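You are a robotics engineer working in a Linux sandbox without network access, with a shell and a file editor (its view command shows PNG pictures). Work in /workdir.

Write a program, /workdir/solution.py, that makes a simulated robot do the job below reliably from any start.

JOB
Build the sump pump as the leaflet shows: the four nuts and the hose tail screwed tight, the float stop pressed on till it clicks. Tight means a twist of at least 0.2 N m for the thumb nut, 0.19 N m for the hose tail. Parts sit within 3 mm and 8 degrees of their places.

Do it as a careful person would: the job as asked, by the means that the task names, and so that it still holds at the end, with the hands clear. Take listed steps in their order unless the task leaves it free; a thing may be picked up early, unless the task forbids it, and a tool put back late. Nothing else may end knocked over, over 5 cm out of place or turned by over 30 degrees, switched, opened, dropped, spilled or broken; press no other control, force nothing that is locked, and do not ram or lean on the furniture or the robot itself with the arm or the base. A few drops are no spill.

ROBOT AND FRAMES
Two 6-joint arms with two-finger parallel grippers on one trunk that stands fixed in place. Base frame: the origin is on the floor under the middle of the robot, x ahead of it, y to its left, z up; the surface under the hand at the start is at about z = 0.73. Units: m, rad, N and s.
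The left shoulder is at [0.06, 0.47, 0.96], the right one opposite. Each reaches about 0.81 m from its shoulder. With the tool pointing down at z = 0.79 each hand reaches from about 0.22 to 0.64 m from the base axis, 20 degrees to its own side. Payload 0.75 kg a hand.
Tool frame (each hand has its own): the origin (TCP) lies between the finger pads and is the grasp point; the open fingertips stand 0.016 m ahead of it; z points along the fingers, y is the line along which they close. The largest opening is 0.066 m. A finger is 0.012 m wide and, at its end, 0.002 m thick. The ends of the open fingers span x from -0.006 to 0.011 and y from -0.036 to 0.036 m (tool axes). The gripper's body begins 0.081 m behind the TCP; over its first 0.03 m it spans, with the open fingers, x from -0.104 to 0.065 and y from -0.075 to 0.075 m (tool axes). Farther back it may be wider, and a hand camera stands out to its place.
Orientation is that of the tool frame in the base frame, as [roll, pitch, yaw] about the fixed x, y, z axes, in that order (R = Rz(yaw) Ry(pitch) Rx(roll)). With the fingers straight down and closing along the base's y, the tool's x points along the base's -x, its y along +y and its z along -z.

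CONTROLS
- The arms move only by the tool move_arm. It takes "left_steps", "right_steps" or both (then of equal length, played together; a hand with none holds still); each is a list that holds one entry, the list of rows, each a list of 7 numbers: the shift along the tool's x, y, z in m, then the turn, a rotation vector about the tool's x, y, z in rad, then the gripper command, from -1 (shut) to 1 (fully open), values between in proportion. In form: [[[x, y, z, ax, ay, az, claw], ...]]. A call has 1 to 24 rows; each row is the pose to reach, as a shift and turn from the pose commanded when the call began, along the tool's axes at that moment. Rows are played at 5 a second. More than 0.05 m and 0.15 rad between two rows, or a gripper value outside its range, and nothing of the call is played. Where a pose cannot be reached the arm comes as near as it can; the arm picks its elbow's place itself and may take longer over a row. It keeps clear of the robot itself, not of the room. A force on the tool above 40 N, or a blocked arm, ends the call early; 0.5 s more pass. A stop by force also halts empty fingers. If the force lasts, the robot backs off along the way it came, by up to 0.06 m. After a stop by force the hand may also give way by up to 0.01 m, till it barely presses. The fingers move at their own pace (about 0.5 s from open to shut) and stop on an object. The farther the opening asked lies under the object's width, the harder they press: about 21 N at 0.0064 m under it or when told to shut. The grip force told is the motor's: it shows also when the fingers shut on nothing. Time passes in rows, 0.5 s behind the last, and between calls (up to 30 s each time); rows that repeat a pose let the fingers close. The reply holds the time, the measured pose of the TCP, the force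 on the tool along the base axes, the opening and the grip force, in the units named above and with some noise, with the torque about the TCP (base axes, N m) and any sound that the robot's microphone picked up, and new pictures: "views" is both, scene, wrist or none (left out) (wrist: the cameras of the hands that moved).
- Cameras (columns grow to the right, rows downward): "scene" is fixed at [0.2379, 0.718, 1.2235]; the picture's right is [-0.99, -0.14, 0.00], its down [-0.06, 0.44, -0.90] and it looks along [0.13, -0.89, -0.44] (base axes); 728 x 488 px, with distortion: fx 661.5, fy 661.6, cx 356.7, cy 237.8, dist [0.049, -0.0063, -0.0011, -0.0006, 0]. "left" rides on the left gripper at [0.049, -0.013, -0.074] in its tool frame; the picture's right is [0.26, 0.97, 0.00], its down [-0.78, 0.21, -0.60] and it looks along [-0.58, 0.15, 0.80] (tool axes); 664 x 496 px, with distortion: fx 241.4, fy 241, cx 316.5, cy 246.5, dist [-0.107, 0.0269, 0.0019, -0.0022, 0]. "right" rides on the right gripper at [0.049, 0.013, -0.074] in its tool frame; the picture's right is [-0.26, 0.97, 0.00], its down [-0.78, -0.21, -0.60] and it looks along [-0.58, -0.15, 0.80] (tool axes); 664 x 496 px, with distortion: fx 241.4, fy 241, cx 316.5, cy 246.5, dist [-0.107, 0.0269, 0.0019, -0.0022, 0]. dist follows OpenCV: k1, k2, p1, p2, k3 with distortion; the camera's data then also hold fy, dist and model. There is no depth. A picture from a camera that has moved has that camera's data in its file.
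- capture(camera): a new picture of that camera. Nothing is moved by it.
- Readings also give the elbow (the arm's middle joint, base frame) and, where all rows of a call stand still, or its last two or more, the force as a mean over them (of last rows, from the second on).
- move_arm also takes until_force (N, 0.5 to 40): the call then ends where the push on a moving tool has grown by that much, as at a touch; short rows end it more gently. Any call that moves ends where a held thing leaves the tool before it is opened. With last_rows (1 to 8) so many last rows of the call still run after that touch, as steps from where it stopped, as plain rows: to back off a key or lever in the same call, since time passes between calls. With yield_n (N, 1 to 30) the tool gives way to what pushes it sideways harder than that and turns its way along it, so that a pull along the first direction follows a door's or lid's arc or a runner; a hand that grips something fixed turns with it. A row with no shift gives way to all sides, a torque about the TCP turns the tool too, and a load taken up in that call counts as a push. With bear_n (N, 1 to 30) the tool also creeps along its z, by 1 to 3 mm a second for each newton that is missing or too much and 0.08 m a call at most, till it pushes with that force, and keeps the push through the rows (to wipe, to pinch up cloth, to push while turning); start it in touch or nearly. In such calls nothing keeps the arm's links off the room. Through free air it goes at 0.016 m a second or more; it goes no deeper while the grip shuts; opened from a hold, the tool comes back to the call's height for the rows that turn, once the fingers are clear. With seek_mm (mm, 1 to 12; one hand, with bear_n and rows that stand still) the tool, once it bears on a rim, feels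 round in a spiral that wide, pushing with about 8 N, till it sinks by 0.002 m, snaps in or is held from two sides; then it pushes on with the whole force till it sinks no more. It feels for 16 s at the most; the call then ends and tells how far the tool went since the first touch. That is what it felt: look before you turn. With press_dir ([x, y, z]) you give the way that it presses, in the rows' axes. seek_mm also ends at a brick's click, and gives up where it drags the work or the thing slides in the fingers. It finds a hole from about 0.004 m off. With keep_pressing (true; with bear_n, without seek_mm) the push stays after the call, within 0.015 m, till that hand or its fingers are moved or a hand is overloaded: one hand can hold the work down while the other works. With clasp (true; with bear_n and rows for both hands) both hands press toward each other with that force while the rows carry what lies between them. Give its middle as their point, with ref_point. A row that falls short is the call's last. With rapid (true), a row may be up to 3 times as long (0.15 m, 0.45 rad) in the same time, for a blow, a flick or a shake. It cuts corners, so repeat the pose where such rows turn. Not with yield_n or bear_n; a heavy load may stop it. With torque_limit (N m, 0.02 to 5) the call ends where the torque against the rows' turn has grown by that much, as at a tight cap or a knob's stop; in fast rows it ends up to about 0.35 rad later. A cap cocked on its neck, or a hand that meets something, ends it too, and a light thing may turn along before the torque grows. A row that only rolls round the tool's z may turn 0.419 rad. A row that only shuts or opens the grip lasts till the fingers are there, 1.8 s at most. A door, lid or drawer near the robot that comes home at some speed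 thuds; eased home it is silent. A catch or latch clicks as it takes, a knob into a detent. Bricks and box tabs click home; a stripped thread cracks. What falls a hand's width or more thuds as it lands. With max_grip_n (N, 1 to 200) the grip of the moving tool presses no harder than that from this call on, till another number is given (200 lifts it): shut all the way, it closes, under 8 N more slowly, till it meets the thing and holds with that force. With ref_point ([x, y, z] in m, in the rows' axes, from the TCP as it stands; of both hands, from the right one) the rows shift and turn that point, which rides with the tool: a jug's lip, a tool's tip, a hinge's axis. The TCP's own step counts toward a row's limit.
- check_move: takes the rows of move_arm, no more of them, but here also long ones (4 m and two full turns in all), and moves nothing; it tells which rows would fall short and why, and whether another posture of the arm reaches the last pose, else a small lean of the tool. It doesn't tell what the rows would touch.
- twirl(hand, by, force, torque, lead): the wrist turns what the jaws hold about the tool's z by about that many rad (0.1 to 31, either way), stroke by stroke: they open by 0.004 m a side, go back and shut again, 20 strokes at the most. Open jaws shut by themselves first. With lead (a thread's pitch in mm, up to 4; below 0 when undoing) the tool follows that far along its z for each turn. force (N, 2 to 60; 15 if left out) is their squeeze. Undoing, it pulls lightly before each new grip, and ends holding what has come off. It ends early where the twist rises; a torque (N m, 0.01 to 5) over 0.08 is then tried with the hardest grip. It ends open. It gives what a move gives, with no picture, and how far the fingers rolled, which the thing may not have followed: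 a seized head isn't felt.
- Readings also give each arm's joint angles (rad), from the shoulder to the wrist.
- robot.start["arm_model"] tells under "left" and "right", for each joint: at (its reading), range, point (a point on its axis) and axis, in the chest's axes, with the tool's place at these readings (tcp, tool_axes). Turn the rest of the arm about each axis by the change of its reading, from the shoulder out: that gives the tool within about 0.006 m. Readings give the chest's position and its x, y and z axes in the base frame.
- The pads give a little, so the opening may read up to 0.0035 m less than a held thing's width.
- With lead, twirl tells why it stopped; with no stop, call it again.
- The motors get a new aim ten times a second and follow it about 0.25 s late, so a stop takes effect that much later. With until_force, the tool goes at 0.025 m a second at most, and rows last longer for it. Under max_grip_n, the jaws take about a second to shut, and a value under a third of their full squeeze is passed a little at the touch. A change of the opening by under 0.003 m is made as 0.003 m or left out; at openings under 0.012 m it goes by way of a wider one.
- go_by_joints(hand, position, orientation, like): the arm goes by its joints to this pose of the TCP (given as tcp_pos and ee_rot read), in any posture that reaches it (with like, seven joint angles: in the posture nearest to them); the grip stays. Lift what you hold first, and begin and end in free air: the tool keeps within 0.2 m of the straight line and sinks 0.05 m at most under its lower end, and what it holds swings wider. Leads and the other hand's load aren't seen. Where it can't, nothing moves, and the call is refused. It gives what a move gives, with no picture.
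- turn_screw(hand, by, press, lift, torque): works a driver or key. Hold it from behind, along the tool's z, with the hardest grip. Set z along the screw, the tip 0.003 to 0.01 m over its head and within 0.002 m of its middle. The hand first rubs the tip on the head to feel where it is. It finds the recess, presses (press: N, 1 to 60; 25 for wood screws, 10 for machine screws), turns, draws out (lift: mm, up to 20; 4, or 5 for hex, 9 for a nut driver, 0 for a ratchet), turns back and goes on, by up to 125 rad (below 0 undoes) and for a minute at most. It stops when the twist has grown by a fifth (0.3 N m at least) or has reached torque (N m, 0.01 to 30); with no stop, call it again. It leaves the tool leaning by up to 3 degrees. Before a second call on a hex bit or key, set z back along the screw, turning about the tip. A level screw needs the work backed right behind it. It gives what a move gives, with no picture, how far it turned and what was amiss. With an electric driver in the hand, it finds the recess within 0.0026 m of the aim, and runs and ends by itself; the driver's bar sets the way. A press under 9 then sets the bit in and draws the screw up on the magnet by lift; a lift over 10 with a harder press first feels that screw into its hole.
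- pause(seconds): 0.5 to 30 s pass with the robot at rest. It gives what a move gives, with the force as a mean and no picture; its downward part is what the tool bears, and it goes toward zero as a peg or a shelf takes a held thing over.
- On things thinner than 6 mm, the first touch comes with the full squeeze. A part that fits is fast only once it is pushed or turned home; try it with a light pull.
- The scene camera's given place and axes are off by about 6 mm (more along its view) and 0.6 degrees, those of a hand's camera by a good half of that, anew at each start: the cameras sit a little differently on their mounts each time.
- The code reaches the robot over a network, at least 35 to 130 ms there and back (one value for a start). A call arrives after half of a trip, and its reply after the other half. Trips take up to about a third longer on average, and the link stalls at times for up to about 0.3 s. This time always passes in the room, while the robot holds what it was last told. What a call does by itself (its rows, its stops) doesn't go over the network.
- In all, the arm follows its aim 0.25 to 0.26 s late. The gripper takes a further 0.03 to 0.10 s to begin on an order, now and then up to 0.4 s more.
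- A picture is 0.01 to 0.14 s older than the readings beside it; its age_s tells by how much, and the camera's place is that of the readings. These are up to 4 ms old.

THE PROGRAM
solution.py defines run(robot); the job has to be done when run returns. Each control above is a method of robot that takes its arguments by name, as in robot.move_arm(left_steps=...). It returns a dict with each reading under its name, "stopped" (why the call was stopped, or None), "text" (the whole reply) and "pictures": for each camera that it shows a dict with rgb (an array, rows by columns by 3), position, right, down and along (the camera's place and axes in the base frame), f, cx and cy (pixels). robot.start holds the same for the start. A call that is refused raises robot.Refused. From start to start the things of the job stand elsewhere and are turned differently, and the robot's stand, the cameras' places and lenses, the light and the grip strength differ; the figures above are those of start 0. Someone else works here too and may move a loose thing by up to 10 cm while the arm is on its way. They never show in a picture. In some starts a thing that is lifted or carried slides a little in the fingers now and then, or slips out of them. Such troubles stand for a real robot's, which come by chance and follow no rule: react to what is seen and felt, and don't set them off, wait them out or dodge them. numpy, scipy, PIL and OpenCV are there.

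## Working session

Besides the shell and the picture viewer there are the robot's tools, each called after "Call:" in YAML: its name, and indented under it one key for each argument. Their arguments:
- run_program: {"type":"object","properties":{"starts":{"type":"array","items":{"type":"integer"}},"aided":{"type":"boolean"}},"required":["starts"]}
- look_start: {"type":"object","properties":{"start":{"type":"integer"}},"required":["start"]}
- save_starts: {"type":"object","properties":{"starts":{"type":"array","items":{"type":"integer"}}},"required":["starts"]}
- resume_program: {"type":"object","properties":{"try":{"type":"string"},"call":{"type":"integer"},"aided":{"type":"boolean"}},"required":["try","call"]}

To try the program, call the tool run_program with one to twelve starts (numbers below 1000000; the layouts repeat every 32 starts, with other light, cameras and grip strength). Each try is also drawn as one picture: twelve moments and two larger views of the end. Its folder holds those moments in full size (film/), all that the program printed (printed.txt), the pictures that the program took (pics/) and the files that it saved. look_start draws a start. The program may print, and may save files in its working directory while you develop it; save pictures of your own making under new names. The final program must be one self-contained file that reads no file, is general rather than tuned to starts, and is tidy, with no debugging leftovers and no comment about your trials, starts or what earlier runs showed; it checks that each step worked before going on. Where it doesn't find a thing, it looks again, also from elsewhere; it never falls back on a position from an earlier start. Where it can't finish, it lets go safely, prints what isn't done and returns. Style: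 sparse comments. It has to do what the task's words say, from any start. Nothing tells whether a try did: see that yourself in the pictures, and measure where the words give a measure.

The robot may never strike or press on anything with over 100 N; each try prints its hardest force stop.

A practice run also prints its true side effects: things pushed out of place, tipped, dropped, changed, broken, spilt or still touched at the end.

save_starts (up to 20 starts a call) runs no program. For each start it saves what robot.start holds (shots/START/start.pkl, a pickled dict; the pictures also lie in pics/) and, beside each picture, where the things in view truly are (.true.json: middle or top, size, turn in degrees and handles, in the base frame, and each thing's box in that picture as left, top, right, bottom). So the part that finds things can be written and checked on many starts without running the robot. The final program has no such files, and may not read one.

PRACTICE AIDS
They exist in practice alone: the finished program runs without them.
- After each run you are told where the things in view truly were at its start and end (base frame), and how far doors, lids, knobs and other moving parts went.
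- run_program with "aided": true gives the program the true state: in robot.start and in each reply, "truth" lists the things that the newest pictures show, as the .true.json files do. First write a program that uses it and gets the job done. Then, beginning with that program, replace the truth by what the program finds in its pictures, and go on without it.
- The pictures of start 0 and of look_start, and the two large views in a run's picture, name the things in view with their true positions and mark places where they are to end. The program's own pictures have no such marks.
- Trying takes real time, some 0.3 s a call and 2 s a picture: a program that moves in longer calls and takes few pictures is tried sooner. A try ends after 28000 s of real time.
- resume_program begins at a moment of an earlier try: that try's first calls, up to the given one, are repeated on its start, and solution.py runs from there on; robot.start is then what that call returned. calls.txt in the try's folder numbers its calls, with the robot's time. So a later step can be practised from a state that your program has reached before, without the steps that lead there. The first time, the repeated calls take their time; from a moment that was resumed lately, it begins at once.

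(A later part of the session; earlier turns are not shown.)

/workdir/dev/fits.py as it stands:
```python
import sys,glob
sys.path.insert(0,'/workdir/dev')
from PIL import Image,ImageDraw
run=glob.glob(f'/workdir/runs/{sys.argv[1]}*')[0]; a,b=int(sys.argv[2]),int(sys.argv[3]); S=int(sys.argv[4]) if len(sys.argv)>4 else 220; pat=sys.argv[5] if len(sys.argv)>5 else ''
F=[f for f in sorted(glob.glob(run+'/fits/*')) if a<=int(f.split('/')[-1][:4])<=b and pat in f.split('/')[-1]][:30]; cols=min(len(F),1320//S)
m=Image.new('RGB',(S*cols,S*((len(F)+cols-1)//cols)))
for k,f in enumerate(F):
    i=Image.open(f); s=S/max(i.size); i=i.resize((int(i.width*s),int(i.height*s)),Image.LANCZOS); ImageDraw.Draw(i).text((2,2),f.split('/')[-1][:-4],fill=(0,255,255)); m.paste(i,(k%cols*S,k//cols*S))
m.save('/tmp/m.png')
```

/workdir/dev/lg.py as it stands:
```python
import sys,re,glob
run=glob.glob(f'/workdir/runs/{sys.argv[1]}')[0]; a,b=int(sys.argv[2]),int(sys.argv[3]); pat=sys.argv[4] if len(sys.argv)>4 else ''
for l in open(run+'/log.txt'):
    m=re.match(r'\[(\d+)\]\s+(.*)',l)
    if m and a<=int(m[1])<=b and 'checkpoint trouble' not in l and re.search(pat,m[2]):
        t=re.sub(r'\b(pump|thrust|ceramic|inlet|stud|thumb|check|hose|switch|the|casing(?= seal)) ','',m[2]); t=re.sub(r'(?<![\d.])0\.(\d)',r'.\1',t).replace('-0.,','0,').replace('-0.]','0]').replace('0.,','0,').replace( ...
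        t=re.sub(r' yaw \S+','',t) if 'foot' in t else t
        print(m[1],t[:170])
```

View /tmp/m.png

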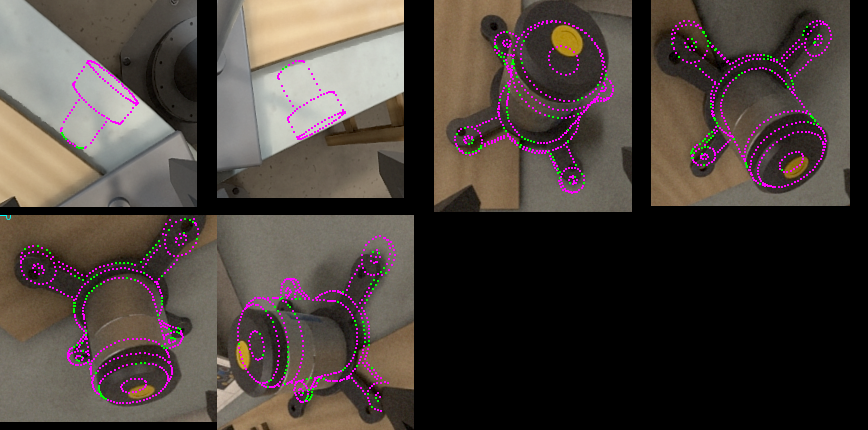

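```bash
cd /workdir && grep -h "held thing" runs/041_start{36,55,56}/log.txt | grep '!!' | cut -c1-260; python3 dev/lg.py 041_start56 273 322; python3 dev/fits.py 041_start56 273 322 220 seal
```

```text
[585]    !! right stopped in row 4 (right hand): the held thing left the tool; the commanded pose is now the measured one
[615]    !! left stopped in row 10 (left hand): the held thing left the tool; the commanded pose is now the measured one
[349]    !! right stopped in row 10 (right hand): the held thing left the tool; the commanded pose is now the measured one
[1227]    !! right stopped in row 1 (right hand): the held thing left the tool; the commanded pose is now the measured one
[1243]    !! right stopped in row 16 (right hand): the held thing left the tool; the commanded pose is now the measured one
[310]    !! right stopped in row 1 (right hand): the held thing left the tool; the commanded pose is now the measured one
273 see foot .73 1159 col .47 [.6,-.4,-.1] [-.1,-.2,0] e -3.9,-2.0,1.0 tilt .1/0
273 see impeller .72 140 col .56 [1.,.6,.3] [-.1,.5,0] e -4.0,-2.2,.5 tilt .2/0
273 CHECK impeller True [1.,.6,.3] [-.1,.5,0]
273 checkpoint 04impeller call 273 t 431.40 real 559 cpu 27
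273 PLAN seal .9 direct take right .2 at [623.,-122.8,751.8] grasp 24 lean 24 w 5 put right .0 at [487.4,27.4,827.3] grasp 24 lean 24 w 5
275 see seal .82 168 col 1.00 [1.7,-.5,0] [.3,.5,0] e -6.0,-.4,.3 tilt .6/0
278 see seal .79 190 col 1.00 [-.1,-.3,-.6] [.2,-.3,0.] e -5.8,-.5,-.3 tilt .6/0
281 at [.3,.7,.2]
282 grip 4.00 5.00 32.50
284 see seal .46 129 col .74 [-.5,1.7,1.2] [-.1,1.9,-.1] e -5.5,.7,-3.1 tilt 2.8/7
284 see seal .48 130 col .75 [-1.,2.,1.5] [0,2.3,1.1] e -5.9,.4,-2.7 tilt 3.2/7
284 PLAN seal .0 direct take - put right .0 at [487.4,27.4,827.3] grasp 26 lean 26 w 4
286 see seal .50 130 col .80 [-.7,.1,.6] [-.3,.3,-.7] e -5.2,-1.1,-2.5 tilt .5/7
286 see foot .71 714 col .51 [-.3,-1.,0.] [-.4,0,0] e -4.5,-1.6,.0 tilt .4/0
286 see casing .73 523 col .94 [0,.1,0] [0,0,-.1] e -4.4,-1.3,-1.0 tilt .4/0 yaw -91/-91.0
289 see seal .47 131 col .81 [-.2,.1,.2] [.1,0,-.2] e -5.5,-.9,-2.3 tilt .5/7
289 see foot .70 949 col .51 [.2,-.4,.2] [0,-.1,0.] e -4.9,-1.8,.3 tilt .4/0
289 see casing .72 686 col .92 [0,0,0] [0,0,0.] e -4.7,-1.5,-.7 tilt .4/0 yaw -90/-91.0
292 see seal .54 130 col .80 [-.3,.3,0.] [.4,.8,-.3] e -5.5,-.8,-1.7 tilt 1.7/7
292 see foot .68 826 col .45 [-.3,.3,.3] [0,-.1,-.1] e -4.6,-1.4,.6 tilt .4/0
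292 see casing .67 565 col .94 [0,-.1,0.] [0,0,0.] e -4.6,-1.1,-.3 tilt .4/0 yaw -91/-91.0
294 start [0,-.3,11.] [-.1,0,-.1]
295 lower 7.95 [-1.2,1.,7.3] [-1.0,-1.4,1.2]
296 lower 4.95 [.9,-.9,6.2] [-1.0,-1.5,1.0]
297 lower 1.95 [.2,-.8,3.6] [-.1,-.2,2.9]
298 lower .00 [.6,-.9,3.3] [-.2,-.8,3.6]
299 lower .00 [.8,-1.1,2.7] [.4,.2,4.0]
300 see seal .43 128 col .80 [-1.,-.5,-.2] [.7,.9,-1.] e -6.3,-1.3,-2.2 tilt 1.2/8
300 see seal .51 196 col .82 [-3.,1.6,7.6] [2.5,-6.9,-2.4] e -9.4,-1.6,5.6 tilt 7.5/8
300 left 1.73 [-2.3,.5,10.2] [2.5,-7.4,-2.4]
300 TROUBLE seal does not go in
301 PLAN seal 1.5 direct take - put right 1.5 at [486.9,28.,826.9] grasp 20 lean 20 w 4
303 see seal .61 194 col .88 [-.3,.8,-.3] [-2.7,-1.4,-.2] e -9.8,-2.6,5.5 tilt 2.6/8
303 see foot .73 920 col .51 [-.4,-.2,.2] [-.3,-.1,.1] e -4.9,-1.1,.2 tilt .3/0
303 see casing .72 679 col .93 [0,0,0] [0,0,0.] e -4.7,-1.7,-.7 tilt .3/0 yaw -90/-90.0
306 see seal .62 194 col .92 [0,0,-.3] [-.2,.8,-.1] e -9.9,-2.6,5.8 tilt 1.1/5
306 see foot .74 840 col .47 [.8,-1.,-.1] [-.2,-.2,.1] e -5.8,-1.7,.1 tilt .6/0
306 see casing .71 629 col .93 [0,0,0.] [0,0,0.] e -5.6,-2.3,-.7 tilt .6/0 yaw -90/-90.0
309 see seal .60 200 col .90 [.4,-.4,-.6] [.2,-.3,.4] e -9.4,-1.8,5.5 tilt .8/5
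309 see foot .69 701 col .41 [-.9,.8,.3] [.1,.2,-.1] e -5.1,-.9,.4 tilt .4/0
309 see casing .66 511 col .93 [0,-.1,0.] [0,0,0.] e -5.0,-1.6,-.5 tilt .4/0 yaw -90/-90.0
310 !! right stopped in row 1 (right hand): held thing left tool; commanded pose is now measured one
310 TROUBLE right arm: stopped in row 1 (right hand): held thing left tool; commanded pose is now measured one
```

View /tmp/m.png

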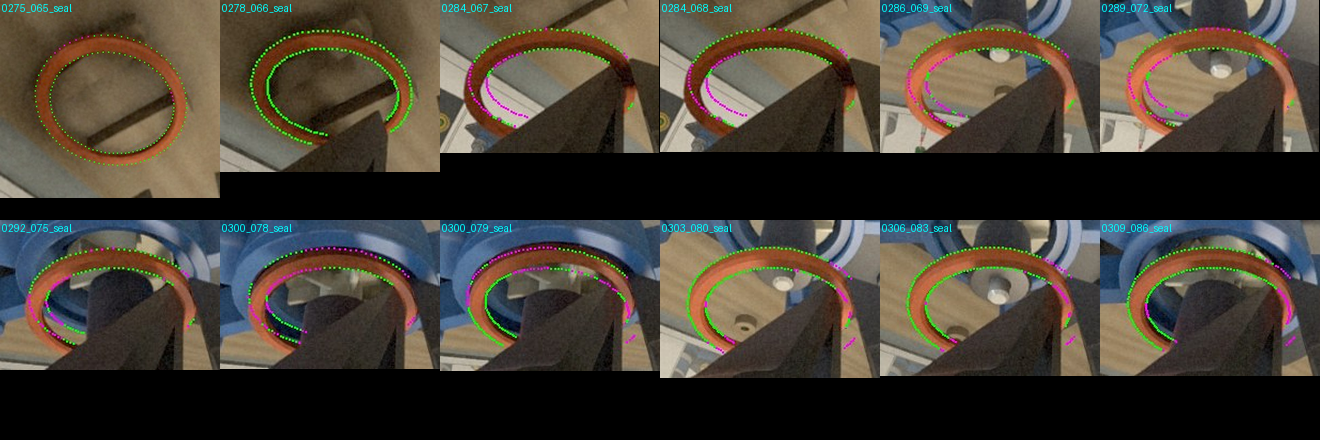

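```bash
cd /workdir && python3 dev/lg.py 041_start36 575 640 'stroke|!!|TROUBLE|TIGHT|WRENCH|grip|at |PLAN|nut|found|lower'; echo; python3 dev/lg.py 041_start55 330 372 '!!|TROUBLE|grip|at |PLAN|motor|found'; echo;  python3 dev/lg.py 041_start55 1148 1249 '!!|TROUBLE|grip|at |PLAN|tail|found|foot|TIGHT|stroke'
```

```text
579 stroke 25 .04 25.10 [.3,.3,-1.4] [.3,.3,2.5]
580 stroke 26 .02 25.00 [.7,.7,.3] [1.8,2.7,.4]
581 stroke 27 1.23 23.80 [7.2,.1,-1.5] [-3.8,-5.8,-.1]
585 !! right stopped in row 4 (right hand): held thing left tool; commanded pose is now measured one
585 TROUBLE right arm: stopped in row 4 (right hand): held thing left tool; commanded pose is now measured one
586 WRENCH right 9.87 52.14 136.36
597 stroke 1 .01 .00 [2.1,5.8,-8.8] [1.1,.0,6.5]
601 see nut .83 82 col .93 [.8,.2,-.1] [-.2,.2,0] e -11.8,160.2,62.8 tilt .3/0
601 see nut .82 82 col .92 [.7,.2,-5.] [-.2,.2,0] e -11.7,160.3,63.1 tilt .3/0
601 TIGHT nut 0 1 -.07
601 checkpoint 11nut call 601 t 908.00 real 1357 cpu 70
605 found nut .87 [319.3,-64.7,747.8] .18 True e -4.7,-2.7,-1.2 tilt .2/0
605 PLAN nut .2 direct take left .1 at [319.4,-64.7,740.8] grasp 5 lean 5 w 26 put left .0 at [401.4,67.5,808.9] grasp 5 lean 5 w 26
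609 see nut .79 72 col .95 [.9,1.2,.4] [-.1,.5,0.] e -3.1,-2.9,-.8 tilt .3/0
612 see nut .83 99 col .95 [-.2,-.1,.3] [0,.3,0] e -3.3,-2.8,-.5 tilt .6/0
613 at [-.5,.3,-.4]
614 grip 24.60 25.50 25.80
615 !! left stopped in row 10 (left hand): held thing left tool; commanded pose is now measured one
615 TROUBLE left arm: stopped in row 10 (left hand): held thing left tool; commanded pose is now measured one
615 PLAN nut 1.2 direct take right .2 at [501.4,-191.,741.6] grasp 24 lean 24 w 26 put right .4 at [401.4,67.5,808.9] grasp 24 lean 24 w 26
620 see nut .85 68 col .99 [-.2,.4,.3] [-.4,-.2,0] e -5.6,-2.5,-.1 tilt .5/0
623 see nut .84 94 col .99 [.4,.3,.4] [0,.1,0.] e -5.1,-2.4,.2 tilt .3/0
625 at [-.4,0,.9]
626 grip 24.60 25.50 26.30
628 see nut .84 76 col .98 [-.2,-.3,.1] [-.3,0,0.] e -5.7,-3.1,.1 tilt 1.0/0
628 PLAN nut .4 direct take - put right .4 at [401.4,67.5,808.9] grasp 24 lean 24 w 25
632 see nut .85 75 col .92 [0,0,.3] [-.1,.2,0] e -4.1,-2.0,-.2 tilt 1.1/1
635 see nut .84 75 col .91 [0,0,.1] [0,.1,0] e -3.6,-1.4,1.3 tilt .5/1
639 lower 6.59 [-.1,-1.,7.7] [.1,.3,.5]
640 lower 3.59 [.1,0,2.3] [-2.7,-.6,5.5]

339 found motor .74 [627.6,-314.7,779.8] .27 False e -2.4,2.3,-1.2 tilt .3/0 yaw 0/.0
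339 PLAN motor .3 direct take right .1 at [627.4,-314.8,740.8] grasp 5 lean 5 w 58 put right .0 at [457.4,-107.9,794.9] grasp 5 lean 5 w 58
341 see motor .70 520 col .86 [-.1,.2,1.] [.1,.1,.1] e -2.5,2.5,-.3 tilt .4/0 yaw 0/.0
344 see motor .72 672 col .84 [.1,.1,-.2] [0,0,.1] e -2.4,2.5,-.4 tilt .3/0 yaw 0/.0
347 at [-.1,.4,-.6]
348 grip 57.00 57.80 29.60
349 !! right stopped in row 10 (right hand): held thing left tool; commanded pose is now measured one
349 TROUBLE right arm: stopped in row 10 (right hand): held thing left tool; commanded pose is now measured one
352 found motor .76 [619.4,-317.9,780.2] .24 True e -3.6,2.1,-.8 tilt .2/0 yaw -87/3.0
361 found motor .73 [619.,-317.9,780.3] .35 False e -4.0,2.1,-.7 tilt .3/0 yaw 3/3.0
361 PLAN motor .4 direct take right .0 at [618.9,-318.1,741.4] grasp 5 lean 5 w 58 put right .2 at [457.4,-107.9,794.9] grasp 5 lean 5 w 58
363 see motor .70 521 col .85 [1.1,.8,.2] [.3,.2,-.1] e -2.8,2.8,-.5 tilt .4/0 yaw 3/3.0
366 see motor .72 648 col .83 [.1,0,-.1] [0,-.1,.1] e -2.7,2.8,-.6 tilt .3/0 yaw 3/3.0
369 at [-.8,.7,-.6]
370 grip 57.40 57.80 29.60
372 see motor .74 590 col .79 [.7,.5,.2] [0,-.6,-.1] e -2.2,2.6,-.2 tilt 1.6/1 yaw 3/3.0
372 PLAN motor .3 direct take - put right .3 at [457.4,-107.9,794.9] grasp 4 lean 5 w 57

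1148 see foot .62 432 col .63 [-.1,0,-.5] [-.1,0,.1] e -3.9,2.0,.4 tilt .8/1
1153 found tail .74 [377.,216.4,763.5] .48 True 
1153 PLAN tail 1.9 relay take left .0 at [377.1,216.6,739.5] grasp 0 lean 0 w 41 put left .0 at [423.2,32.4,742.] grasp 0 lean 0 w 41
1155 see tail .67 138 col .97 [-.7,-.3,2.7] [-.6,.2,0.] 
1157 see tail .67 199 col .90 [-.1,.1,.5] [-.1,0,0.] 
1160 at [-.2,-.1,.6]
1161 grip 41.10 41.00 29.00
1163 see tail .65 250 col .91 [-.4,.2,.4] [.4,0,0.] 
1163 PLAN tail 1.9 relay take - put left .0 at [423.2,32.4,742.] grasp 0 lean 0 w 41
1165 see tail .64 249 col .95 [0,0,.1] [-.1,-.1,0] 
1174 see tail .71 138 col .95 [-1.7,1.2,.6] [-.2,.3,0] 
1174 PLAN tail .5 direct take right .1 at [422.3,34.3,742.6] grasp 12 lean 12 w 41 put right .0 at [541.8,-95.1,810.7] grasp 12 lean 12 w 41
1178 see tail .74 143 col .97 [1.5,1.,-.2] [.3,.3,0] 
1180 see tail .73 207 col .94 [.1,-.2,.8] [-.1,-.1,0] 
1183 at [2.1,0,3.5]
1184 grip 41.10 41.00 29.00
1186 see tail .39 255 col .99 [2.6,-1.,.9] [-.9,-4.,0] 
1186 see tail .76 256 col .96 [1.4,-.7,2.1] [-.3,-.8,-.1] 
1186 PLAN tail .0 direct take - put right .0 at [541.8,-95.1,810.7] grasp 11 lean 12 w 41
1188 see tail .75 258 col .99 [-.1,0,0.] [-.2,.1,0] 
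1188 see foot .65 616 col .62 [.3,-.1,-.4] [-.3,-.8,0] e -3.7,1.9,.5 tilt .9/1
1191 see tail .76 258 col .99 [0,0,0.] [0,-.2,0] 
1191 see foot .63 577 col .64 [-.1,.1,.1] [0,0,-.1] e -3.8,1.9,.6 tilt .8/1
1201 see tail .76 257 col .99 [.1,0,-.1] [.1,-.3,0.] 
1206 see foot .69 540 col .66 [0,.2,0.] [0,0,0.] e -3.8,2.1,.7 tilt .9/1
1206 see tail .78 205 col .98 [-.3,.1,.2] [.4,-.1,0.] 
1206 CHECK tail True [-.3,.1,.2] [.4,-.1,0.]
1208 see foot .69 675 col .69 [-.7,0,-.1] [-.3,-.7,0.] e -4.5,2.1,.8 tilt .8/1
1211 see foot .65 591 col .64 [.3,.2,-.1] [.1,0,0] e -4.2,2.3,.8 tilt .7/1
1215 stroke 1 .10 21.80 [1.4,0,-1.5] [.9,.8,.1]
1216 stroke 2 .14 22.00 [1.3,-.9,.3] [1.9,1.6,-1.5]
1217 stroke 3 .13 21.80 [1.3,.3,-.1] [1.9,.1,-.7]
1218 stroke 4 .08 22.00 [1.1,-1.2,.6] [3.6,2.3,-.2]
1219 stroke 5 .13 22.00 [1.1,-1.1,-1.2] [1.5,1.4,-.5]
1220 stroke 6 .08 21.80 [1.3,-.5,3.] [3.1,2.2,-2.7]
1221 stroke 7 .35 22.00 [1.1,-1.3,-4.] [1.3,-.2,-.4]
1225 stroke 8 .14 20.50 [8.5,2.7,-.2] [-3.0,-5.1,.8]
1226 stroke 9 .07 15.40 [6.3,-11.,-3.1] [15.3,8.1,-2.7]
1227 !! right stopped in row 1 (right hand): held thing left tool; commanded pose is now measured one
1227 TROUBLE right arm: stopped in row 1 (right hand): held thing left tool; commanded pose is now measured one
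1231 see foot .33 698 col .65 [-7.,-10.1,-.9] [-1.8,-.4,-.4] e -5.8,-1.4,.0 tilt 1.8/1
1233 see foot .74 546 col .71 [.3,0,-1.] [-.3,-.9,-.1] e -4.4,2.0,-.1 tilt .9/1
1233 TROUBLE was not seen well
1235 see foot .70 669 col .64 [.5,.6,-.3] [-.2,-.8,.1] e -3.9,2.6,.6 tilt .8/1
1239 see foot .67 596 col .61 [-.3,.1,0] [0,.2,0] e -4.0,2.7,.6 tilt .6/1
1243 !! right stopped in row 16 (right hand): held thing left tool; commanded pose is now measured one
1243 TROUBLE right arm: stopped in row 16 (right hand): held thing left tool; commanded pose is now measured one
1247 see foot .35 696 col .63 [-8.1,-8.3,2.8] [.6,1.,-2.6] e -3.5,2.7,3.9 tilt 1.1/1
1249 see foot .71 563 col .70 [-5.4,-2.,-1.] [-.3,-1.,-6.6] e -3.8,1.9,-.1 tilt 1.0/1
1249 TROUBLE was not seen well
```

```bash
cd /workdir; ls; wc -l src/*; cat src/a_geom.py src/b_shape.py
```

```text
dev
final.py
old
pics
runs
shots
solution.py
src
start0
tools_truth.py
   101 src/a_geom.py
   195 src/b_shape.py
   182 src/c_vision.py
    49 src/d_kin.py
   280 src/e_hand.py
   134 src/f_parts.py
   235 src/g_find.py
    77 src/h_foot.py
   216 src/i_bench.py
   257 src/j_handling.py
   357 src/k_fitting.py
  2083 total
import collections
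import copy
import functools
import itertools

import cv2
import numpy as np
from scipy import ndimage
from scipy.optimize import least_squares
from scipy.spatial.transform import Rotation

MM = 0.001
DEG = np.pi / 180
X, Y, Z = np.eye(3)


class Trouble(Exception):
    """A step did not work as planned."""


# ---------------------------------------------------------------- geometry

def unit(v):
    v = np.asarray(v, float)
    return v / np.maximum(np.linalg.norm(v, axis=-1, keepdims=True), 1e-12)


def norm(v):
    return float(np.linalg.norm(v))


def rot(v):
    return cv2.Rodrigues(np.asarray(v, float).reshape(3))[0]


def rotvec(R):
    return Rotation.from_matrix(R).as_rotvec()


def pose(R=np.eye(3), p=(0, 0, 0)):
    T = np.eye(4)
    T[:3, :3], T[:3, 3] = R, p
    return T


def inv(T):
    return pose(T[:3, :3].T, -T[:3, :3].T @ T[:3, 3])


def apply(T, P):
    return np.asarray(P) @ T[:3, :3].T + T[:3, 3]


def shift(v):
    return pose(p=v)


def turn(v, about=(0, 0, 0)):
    R = rot(v)
    return pose(R, about - R @ about)


def lifted(T, height):
    return shift(Z * height) @ T


def step(x):
    return pose(rot(x[3:]), x[:3])


def gap(A, B):
    """The step, in A's axes, that leads from pose A to pose B."""
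    D = inv(A) @ B
    return np.r_[D[:3, 3], rotvec(D[:3, :3])]


def swing(a, b):
    """The shortest rotation vector that takes direction a to direction b."""
    c = np.cross(a, b)
    if norm(c) < 1e-9 and np.dot(a, b) < 0:
        return np.pi * unit(np.cross(a, [0.6, 0.48, 0.64]))
    return unit(c) * np.arctan2(norm(c), np.dot(a, b))


def angle(a, b):
    return norm(swing(a, b))


def heading(v):
    return np.arctan2(v[1], v[0])


def level(T, z):
    return pose(rot(Z * heading(T[:3, 0])), [*T[:2, 3], z])


def doubt(sigma, T=np.eye(4)):
    """The covariance of a pose T whose six freedoms stray by sigma in the frame that it is given in."""
    R = T[:3, :3].T
    A = np.block([[R, R @ np.cross(T[:3, 3], np.eye(3))], [0 * R, R]]) * sigma
    return A @ A.T


# ---------------------------------------------------------------- shapes

class Shape:
    """A body made of upright tubes and blocks, with the edges that a camera can see of it. Built in mm."""

    def __init__(self):
        self.rings, self.walls, self.lines, self.tubes, self.blocks = [], [], [], [], []
        self.middle = np.zeros(3)
        self.cache = {}

    def ring(self, r, z, at=(0, 0), w=1.0, cord=0.0):
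        self.rings.append((*at, z, r, cord, w))
        return self

    def wall(self, r, z0, z1, at=(0, 0), w=1.0, r1=None):
        self.walls.append((*at, z0, r, z1, r if r1 is None else r1, w))
        return self

    def tube(self, r, z0, z1, bore=0.0, at=(0, 0)):
        self.tubes.append((*at, z0, z1, bore, r))
        return self

    def drum(self, r, z0, z1, bore=0.0, at=(0, 0), w=1.0, ends=(1, 1)):
        self.tube(r, z0, z1, bore, at).wall(r, z0, z1, at, w)
        for z, end in zip((z0, z1), ends):
            if end:
                self.ring(r, z, at, w * end)
                if bore:
                    self.ring(bore, z, at, w * end)
        return self

    def line(self, a, b, w=1.0):
        self.lines.append((*a, *b, w))
        return self

    def frame(self, at, half, z, w=1.0):
        c = [(at[0] + i * half[0], at[1] + j * half[1], z) for i, j in ((1, 1), (-1, 1), (-1, -1), (1, -1))]
        for k in range(4):
            self.line(c[k - 1], c[k], w)
        return self

    def block(self, at, half, z0, z1, yaw=0.0):
        self.blocks.append((*at, z0, z1, *half, yaw))
        return self

    def points(self, spacing):
        """Points along all edges; those of a wall or a cord lie on its axis, with its radius beside them."""
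        P, tangent, radius, weight = [], [], [], []

        def put(p, t, r, w):
            P.append(p)
            tangent.append(np.broadcast_to(t, p.shape))
            radius.append(np.broadcast_to(r, len(p)))
            weight.append(np.full(len(p), w))

        def spread(length):
            n = max(1, int(length / spacing + 0.37))
            return (np.arange(n) + 0.5) / n

        for x, y, z, r, cord, w in self.rings:
            a = 2 * np.pi * spread(max(2 * np.pi * r, 8 * spacing))
            c, s = np.cos(a), np.sin(a)
            put(np.c_[x + r * c, y + r * s, z + 0 * a], np.c_[-s, c, 0 * a], cord, w)
        for x, y, z0, r0, z1, r1, w in self.walls:
            u = spread(abs(z1 - z0) * 0.7)
            for side in (1, -1):
                put(np.c_[x + 0 * u, y + 0 * u, z0 + u * (z1 - z0)], (side * (r1 - r0), 0, z1 - z0),
                    side * (r0 + u * (r1 - r0)), w)
        for *ends, w in self.lines:
            a, b = np.array(ends[:3]), np.array(ends[3:])
            put(a + spread(norm(b - a))[:, None] * (b - a), b - a, 0, w)
        P, tangent, radius, weight = map(np.concatenate, (P, tangent, radius, weight))
        return P * MM, unit(tangent), radius * MM, weight

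    def outline(self, eye, spacing):
        grade = int(np.clip(round(2 * np.log2(spacing / MM)), -1, 5))
        if grade not in self.cache:
            self.cache[grade] = self.points(2 ** (grade / 2))
        P, tangent, radius, weight = self.cache[grade]
        P, tangent, weight = P.copy(), tangent.copy(), weight.copy()
        k = tangent[:, 2] == 0
        P[k] += unit(np.cross(tangent[k], eye - P[k])) * radius[k, None]
        k = ~k & (radius != 0)
        to_eye, r, t = eye - P[k], radius[k], tangent[k]
        flat = np.hypot(to_eye[:, 0], to_eye[:, 1]) + 1e-9
        flare = np.sign(r) * t[:, 0] / t[:, 2]
        c = (abs(r) + flare * to_eye[:, 2]) / flat
        a = heading(to_eye.T) + np.sign(r) * np.arccos(np.clip(c, -1, 1))
        out = np.c_[np.cos(a), np.sin(a), 0 * a]
        P[k] += out * abs(r)[:, None]
        tangent[k] = out * flare[:, None] + Z
        weight[k] *= (abs(c) < 0.97) * np.minimum(1, 1.4 * flat / np.linalg.norm(to_eye, axis=1))
        return P, tangent, weight

    def hides(self, eye, P, slack=0.25):
        """Which of the points the body hides from the eye."""
        P = P / MM
        D = eye / MM - P
        D[abs(D) < 1e-6] = 1e-6
        hidden = np.zeros(len(P), bool)
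        (px, py, pz), (dx, dy, dz) = P.T[:, :, None], D.T[:, :, None]

        def slab(p, d, lo, hi, t0=0.0, t1=1.0):
            a, b = (lo + slack - p) / d, (hi - slack - p) / d
            return np.maximum(np.minimum(a, b), t0), np.minimum(np.maximum(a, b), t1)

        if self.tubes:
            x, y, z0, z1, bore, r = np.array(self.tubes).T
            t0, t1 = slab(pz, dz, z0, z1)
            a, b, c = dx * dx + dy * dy, (px - x) * dx + (py - y) * dy, (px - x) ** 2 + (py - y) ** 2
            t = np.minimum(np.maximum(-b / a, t0), t1)
            far = np.maximum((a * t0 + 2 * b) * t0, (a * t1 + 2 * b) * t1) + c
            hidden |= ((t0 < t1) & ((a * t + 2 * b) * t + c < (r - slack) ** 2) & (far > (bore + slack) ** 2)).any(1)
        if self.blocks:
            x, y, z0, z1, ha, hb, yaw = np.array(self.blocks).T
            c, s = np.cos(yaw), np.sin(yaw)
            t0, t1 = slab(pz, dz, z0, z1)
            t0, t1 = slab((px - x) * c + (py - y) * s, dx * c + dy * s + 1e-9, -ha, ha, t0, t1)
            t0, t1 = slab((py - y) * c - (px - x) * s, dy * c - dx * s + 1e-9, -hb, hb, t0, t1)
            hidden |= (t0 < t1).any(1)
        return hidden

    def distance(self, P):
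        """How far each point lies outside the body."""
        px, py, pz = (P / MM).T[:, :, None]
        sides = []
        if self.tubes:
            x, y, z0, z1, bore, r = np.array(self.tubes).T
            rho = np.hypot(px - x, py - y)
            sides.append([np.maximum(rho - r, np.where(bore > 0, bore, -r) - rho), np.maximum(z0 - pz, pz - z1)])
        if self.blocks:
            x, y, z0, z1, ha, hb, yaw = np.array(self.blocks).T
            c, s = np.cos(yaw), np.sin(yaw)
            sides.append([abs((px - x) * c + (py - y) * s) - ha, abs((py - y) * c - (px - x) * s) - hb,
                          np.maximum(z0 - pz, pz - z1)])
        d = [np.linalg.norm(np.maximum(s, 0), axis=0) + np.minimum(np.max(s, 0), 0) for s in sides]
        return np.hstack(d).min(1) * MM

    def skin(self):
        """Points spread over the body's surface, some 6 mm apart."""
        if 'skin' not in self.cache:
            def span(a, b):
                return np.linspace(a, b, int(abs(b - a) / 7) + 2)
            P = [(x + u * np.cos(a), y + u * np.sin(a), z) for x, y, z0, z1, bore, r in self.tubes
                 for z in span(z0, z1) for u in (span(bore, r) if z in (z0, z1) else [r])
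                 for a in np.linspace(0, 2 * np.pi, int(u) + 6, endpoint=False)]
            P += [rot(Z * yaw) @ (u, v, z) + (x, y, 0) for x, y, z0, z1, ha, hb, yaw in self.blocks
                  for u in span(-ha, ha) for v in span(-hb, hb) for z in (z0, z1)]
            self.cache['skin'] = np.array(P) * MM
        return self.cache['skin']

    def bounds(self):
        if 'bounds' not in self.cache:
            ends = [((x - r, y - r, z0), (x + r, y + r, z1)) for x, y, z0, z1, _, r in self.tubes]
            for x, y, z0, z1, ha, hb, yaw in self.blocks:
                a, b, _ = abs(rot(Z * yaw)) @ (ha, hb, 0)
                ends.append(((x - a, y - b, z0), (x + a, y + b, z1)))
            self.cache['bounds'] = np.min(ends, (0, 1)) * MM, np.max(ends, (0, 1)) * MM
        return self.cache['bounds']


class Group:
    """Shapes that move as one, each with its pose in the group."""

    def __init__(self, members):
        self.members, self.middle = members, members[0][0].middle

    def outline(self, eye, spacing):
        lines = [(T, *shape.outline(apply(inv(T), eye), spacing)) for shape, T in self.members
                 if shape.rings]
        return [np.concatenate(a) for a in zip(*[(apply(T, P), t @ T[:3, :3].T, w) for T, P, t, w in lines])]

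    def hides(self, eye, P):
        return np.any([shape.hides(apply(inv(T), eye), apply(inv(T), P)) for shape, T in self.members], 0)


def clearance(balls, things, limit=0.03):
    """The least gap between balls (x, y, z, radius) and things (shape, pose), up to the limit."""
    for shape, T in things:
        P = apply(inv(T), balls[:, :3])
        lo, hi = shape.bounds()
        near = np.maximum(lo - P, P - hi).max(1) < balls[:, 3] + limit
        if near.any():
            limit = min(limit, (shape.distance(P[near]) - balls[near, 3]).min())
    return limit


def moved(T, balls):
    return np.c_[apply(T, balls[:, :3]), balls[:, 3]]


def skin_balls(shape, T):
    return np.c_[apply(T, shape.skin()), np.zeros(len(shape.skin()))]
```

```bash
cd /workdir; cat src/c_vision.py src/d_kin.py
```

```text
# ---------------------------------------------------------------- pictures

WOOD, BLUE, GREEN, RED, YELLOW, GLARE, GREY, DARK = (1 << k for k in range(8))


def chroma(rgb):
    """Logarithms of red over green, of green and of blue over green."""
    tone = np.log(rgb + np.float32(4))
    return tone - tone[..., 1:2] * np.float32([1, 0, 1])


def paints(rgb, wood):
    """The colour classes of pixels, one bit each, judged against the wood as that camera shows it."""
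    red, light, blue = np.moveaxis(chroma(rgb) - wood, -1, 0)
    grey = (abs(red + 0.18) < 0.13) & (abs(blue - 0.27) < 0.17)
    classes = ((abs(red) < 0.1) & (abs(blue) < 0.12), (blue > 0.48) & (red < -0.25), (red < -0.42) & (blue < 0.4),
               red > 0.33, (blue < -0.2) & (abs(red) < 0.3), (light > 0.45) & (red < -0.09) & (blue < 0.22), grey,
               grey & (light < -0.45))
    return sum(c.astype(np.uint8) << k for k, c in enumerate(classes))


def edge_field(rgb):
    """Edges as complex numbers: their size is up to 1, their angle twice that of the edge's normal."""
    tone = np.log(rgb + np.float32(30))
    tone = 2 * tone - tone.mean(-1, keepdims=True)
    gx, gy = (cv2.Sobel(tone, -1, *d, scale=1 / 8) for d in ((1, 0), (0, 1)))
    field = (gx * gx - gy * gy).mean(-1) + 2j * (gx * gy).mean(-1)
    return field / (cv2.dilate(abs(field), np.ones((3, 3))) + 0.022 ** 2)


class View:
    """A picture, the pose of its camera and, for each pixel, how far it sees before it meets the hand."""

    def __init__(self, pic, T=None):
        self.tone = cv2.GaussianBlur(np.asarray(pic['rgb']).astype(np.uint16) * 64, (0, 0), 0.6)
        self.rgb = np.asarray(pic['rgb'])  #D
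        self.number = pic.get('number')  #D
        self.f = np.array([pic['f'], pic.get('fy', pic['f'])])
        self.c = np.array([pic['cx'], pic['cy']])
        self.dist = np.array(pic.get('dist', [0.0] * 5), float)
        u, _, v = np.linalg.svd(np.array([pic['right'], pic['down'], pic['along']], float).T)
        self.T = pose(u @ v, pic['position']) if T is None else T
        self.size = np.array(self.tone.shape[1::-1])
        self.free = np.full(self.tone.shape[:2], 9.0, np.float16)

    def paint(self):
        bits = paints(self.tone / np.float32(64), self.arm.wood)
        return bits | np.roll(bits, 1, 0) | np.roll(bits, -1, 0) | np.roll(bits, 1, 1) | np.roll(bits, -1, 1)

    def field(self):
        return ndimage.gaussian_filter(edge_field(self.tone / np.float32(64)), 0.9) * (self.free > 1)

    def pick(self, image, uv):
        k = np.clip(uv + 0.5, 0, self.size - 1).astype(int)
        return image[k[..., 1], k[..., 0]]

    def lens(self, Q):
        z = np.maximum(Q[..., 2], 1e-4)
        x, y = np.clip(Q[..., 0] / z, -4, 4), np.clip(Q[..., 1] / z, -4, 4)
        k1, k2, p1, p2 = self.dist[:4]
        r2 = x * x + y * y
        s = 1 + r2 * (k1 + k2 * r2)
        return np.stack([x * s + 2 * p1 * x * y + p2 * (r2 + 2 * x * x),
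                         y * s + 2 * p2 * x * y + p1 * (r2 + 2 * y * y)], -1) * self.f + self.c

    def project(self, P):
        return self.lens(apply(inv(self.T), P))

    def rays(self, uv):
        K = np.array([[self.f[0], 0, self.c[0]], [0, self.f[1], self.c[1]], [0, 0, 1]])
        n = cv2.undistortPointsIter(np.asarray(uv, float).reshape(-1, 1, 2), K, self.dist, None, None, (3, 30, 1e-6))
        return unit(np.c_[n[:, 0], np.ones(len(n))]) @ self.T[:3, :3].T

    def at_height(self, uv, z):
        r, eye = self.rays(uv), self.T[:3, 3]
        return eye + r * (z - eye[2]) / np.minimum(r[:, 2:], -1e-3)

    def shows(self, uv, margin=3, depth=1.0):
        inside = ((uv >= margin) & (uv < self.size - 1 - margin)).all(-1)
        return inside & (self.pick(self.free, uv) > depth)

    def sees(self, P, bodies=()):
        """Which points show in the picture, hidden neither by the hand nor by the bodies."""
        Q = apply(inv(self.T), P)
        ok = self.shows(self.lens(Q), 3, Q[:, 2]) & (Q[:, 2] > 0.01)
        for shape, T in bodies:
            ok[ok] = ~shape.hides(apply(inv(T), self.T[:3, 3]), apply(inv(T), P[ok]))
        return ok

    def colours(self, uv):
        flat = np.asarray(uv, np.float32).reshape(-1, 2)
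        grid = np.resize(flat, (len(flat) // 512 + 1, 512, 2))
        out = cv2.remap(self.tone, grid, None, cv2.INTER_LINEAR, borderMode=cv2.BORDER_REPLICATE)
        return out.reshape(-1, 3)[:len(flat)].reshape(*np.shape(uv)[:-1], 3) / np.float32(64)


class Outline:
    """The visible edge points of a shape at a pose, and how they move across themselves as the pose changes."""

    def __init__(self, view, shape, T, others=(), spacing=3.0):
        C = inv(view.T) @ T
        eye = inv(C)[:3, 3]
        P, tangent, weight = shape.outline(eye, spacing * norm(eye - shape.middle) / view.f[0])
        ok = view.sees(apply(T, P), [(shape, T), *others])
        self.index = np.flatnonzero(ok)  #D
        self.P, self.weight, self.Q = P[ok], weight[ok], apply(C, P[ok])
        self.uv = view.lens(self.Q)
        self.slope = slope = np.stack([view.lens(self.Q + 1e-5 * a) - self.uv for a in C[:3, :3].T], -1) / 1e-5
        self.along = unit(np.einsum('nij,nj->ni', slope, tangent[ok]))
        self.normal = self.along[:, ::-1] * [1, -1]
        g = np.einsum('ni,nij->nj', self.normal, slope)
        self.J = np.c_[g, np.cross(self.P, g)]


class Edges(Outline):
    """An outline with the picture's edge strength across each of its points."""

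    def __init__(self, view, shape, T, reach, others=()):
        super().__init__(view, shape, T, others)
        self.d = np.arange(-reach, reach + 0.1, 0.5)
        across = np.r_[self.d[0] - [1, 0.5], self.d, self.d[-1] + [0.5, 1]]
        grid = (self.uv[:, None, None] + across[:, None, None] * self.normal[:, None, None]
                + np.array([-2.0, -1, 0, 1, 2])[:, None] * self.along[:, None, None])
        tone = view.colours(grid).mean(2) + 45
        tone /= tone.mean(1, keepdims=True)
        change = (tone[:, 4:] - tone[:, :-4] + 2 * (tone[:, 3:-1] - tone[:, 1:-3])) / 4
        grey = change.mean(-1)
        S = np.sqrt(grey ** 2 + 4 * ((change - grey[..., None]) ** 2).mean(-1))
        S *= view.shows(grid[:, 2:-2, 2], 1, self.Q[:, 2:])
        lo, mid, hi = S[:, :-2], S[:, 1:-1], S[:, 2:]
        contrast = mid / tone[:, 3:-3].mean(-1)
        self.peak = ((mid > lo) & (mid >= hi) & (lo > 0) & (hi > 0)) * contrast ** 2 / (contrast ** 2 + 0.03 ** 2)
        self.peak *= np.sqrt(mid / (ndimage.maximum_filter1d(S, 13, axis=1)[:, 1:-1] + 1e-9))
        self.where = self.d[1:-1] + 0.25 * (hi - lo) / np.maximum(2 * mid - lo - hi, 1e-9) * (self.peak > 0)

    def match(self, expected, spread):
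        """Where each point's edge probably lies, and how sure that is."""
        p = self.peak * np.exp(-0.5 * ((self.where - expected[:, None]) / spread) ** 2)
        s = p.sum(1)
        return (p * self.where).sum(1) / (s + 1e-9), s / (s + 0.15)

    def support(self, tolerance=0.8):
        if not len(self.P):
            return np.zeros(0)
        return (self.peak * np.exp(-0.5 * (self.where / tolerance) ** 2)).max(1)


class Fit:
    """A pose found in pictures: score is the mean support of its edges, count their number, cov its covariance."""

    def __init__(self, T, score, count, cov):
        self.T, self.score, self.count, self.cov = T, score, count, cov
        self.p, self.axis = T[:3, 3], T[:3, 2]


def fit(views, shape, T, sigma, spreads=(4, 2, 1), prior=None, others=()):
    """Lay a shape on the pictures' edges. sigma (six values or a covariance): how far it may stray from the prior."""
    prior = T if prior is None else prior
    sigma = np.asarray(sigma, float)
    info = np.diag(sigma ** -2.0) if sigma.ndim == 1 else np.linalg.inv(sigma)
    H = info
    for spread in spreads:
        edges = [e for e in (Edges(v, shape, T, int(2.5 * spread + 2), others) for v in views) if len(e.P)]
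        if not edges:
            break
        x, off = np.zeros(6), gap(prior, T)
        for s in spread * np.array([1, 1, 0.85, 0.7, 0.6]):
            H, b = info.copy(), -info @ off
            for e in edges:
                d, sure = e.match(e.J @ x, s)
                w = e.weight * sure / (1 + s * s)
                H += e.J.T @ (e.J * w[:, None])
                b += e.J.T @ (w * d)
            x = np.linalg.solve(H, b)
        T = T @ step(x)
    edges = [Edges(v, shape, T, 4, others) for v in views]
    count = sum(e.weight.sum() for e in edges)
    return Fit(T, sum(e.weight @ e.support() for e in edges) / (count + 4), count, np.linalg.inv(H))


# ---------------------------------------------------------------- kinematics

UPPER, CRANK, FORE, HAND = 0.30585, 0.19596, 0.3, 0.1997
LOW = np.array([-2.98, -1.74, CRANK + 0.27, -2.98, 0.25, -2.98])
HIGH = np.array([2.98, 1.2217, 3.03, 2.98, 2.12, 2.98])
SPARE = np.array([0.05, 0.02, 0.13, 0.1, 0.05, 0.1])
DOWN = np.diag([-1.0, 1, -1])


def links(shoulder, q):
    """The tool's pose, and a point on each joint's axis with that axis."""
    R0 = rot(Z * q[0])
    R2 = R0 @ rot(Y * (q[1] + q[2]))
    R3 = R2 @ rot(Z * q[3])
    R5 = R3 @ rot(Y * q[4]) @ rot(Z * q[5])
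    elbow = shoulder + UPPER * R0 @ [np.sin(q[1] + CRANK), 0, np.cos(q[1] + CRANK)]
    wrist = elbow + FORE * R2[:, 2]
    points = np.array([shoulder, shoulder, elbow, wrist, wrist, wrist])
    axes = np.array([Z, R0[:, 1], R0[:, 1], R2[:, 2], R3[:, 1], R5[:, 2]])
    return pose(R5, wrist + HAND * R5[:, 2]), points, axes


def jacobian(shoulder, q, point):
    _, points, axes = links(shoulder, q)
    return np.c_[np.cross(axes, point - points), axes].T


def solve(shoulder, T):
    """The joint angles for tool poses, elbow up; NaN where the arm is too short."""
    x, y, z = np.moveaxis(T[..., :3, 3] - HAND * T[..., :3, 2] - shoulder, -1, 0)
    c = (x * x + y * y + z * z - UPPER ** 2 - FORE ** 2) / (2 * UPPER * FORE)
    yaw, bend = np.arctan2(y, x), np.arccos(np.where(abs(c) < 1, c, np.nan))
    lean = np.arctan2(np.hypot(x, y), z) - np.arctan2(FORE * np.sin(bend), UPPER + FORE * c)
    cy, sy, cp, sp = np.cos(yaw), np.sin(yaw), np.cos(lean + bend), np.sin(lean + bend)
    forearm = np.stack([cy * cp, sy * cp, -sp, -sy, cy, 0 * c, cy * sp, sy * sp, cp], -1)
    M = forearm.reshape(*np.shape(c), 3, 3) @ T[..., :3, :3]
    return np.stack([yaw, lean - CRANK, bend + CRANK, np.arctan2(M[..., 1, 2], M[..., 0, 2]),
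                     np.arccos(np.clip(M[..., 2, 2], -1, 1)), np.arctan2(M[..., 2, 1], -M[..., 2, 0])], -1)


def strain(shoulder, T, spare=0):
    """How awkward tool poses are; infinite near a joint's limit, a straight elbow or a straight wrist."""
    q = solve(shoulder, T)
    inside = ((q > LOW + spare * SPARE) & (q < HIGH - spare * SPARE)).all(-1)
    _, _, elbow, twist, wrist, roll = np.moveaxis(abs(q), -1, 0)
    cost = 2 * np.maximum(0, 0.8 - elbow) + 0.15 * twist + np.maximum(0, 0.5 - wrist)
    return np.where(inside, cost + 0.05 * roll + 0.4 * np.maximum(0, roll - 2.2), np.inf)
```

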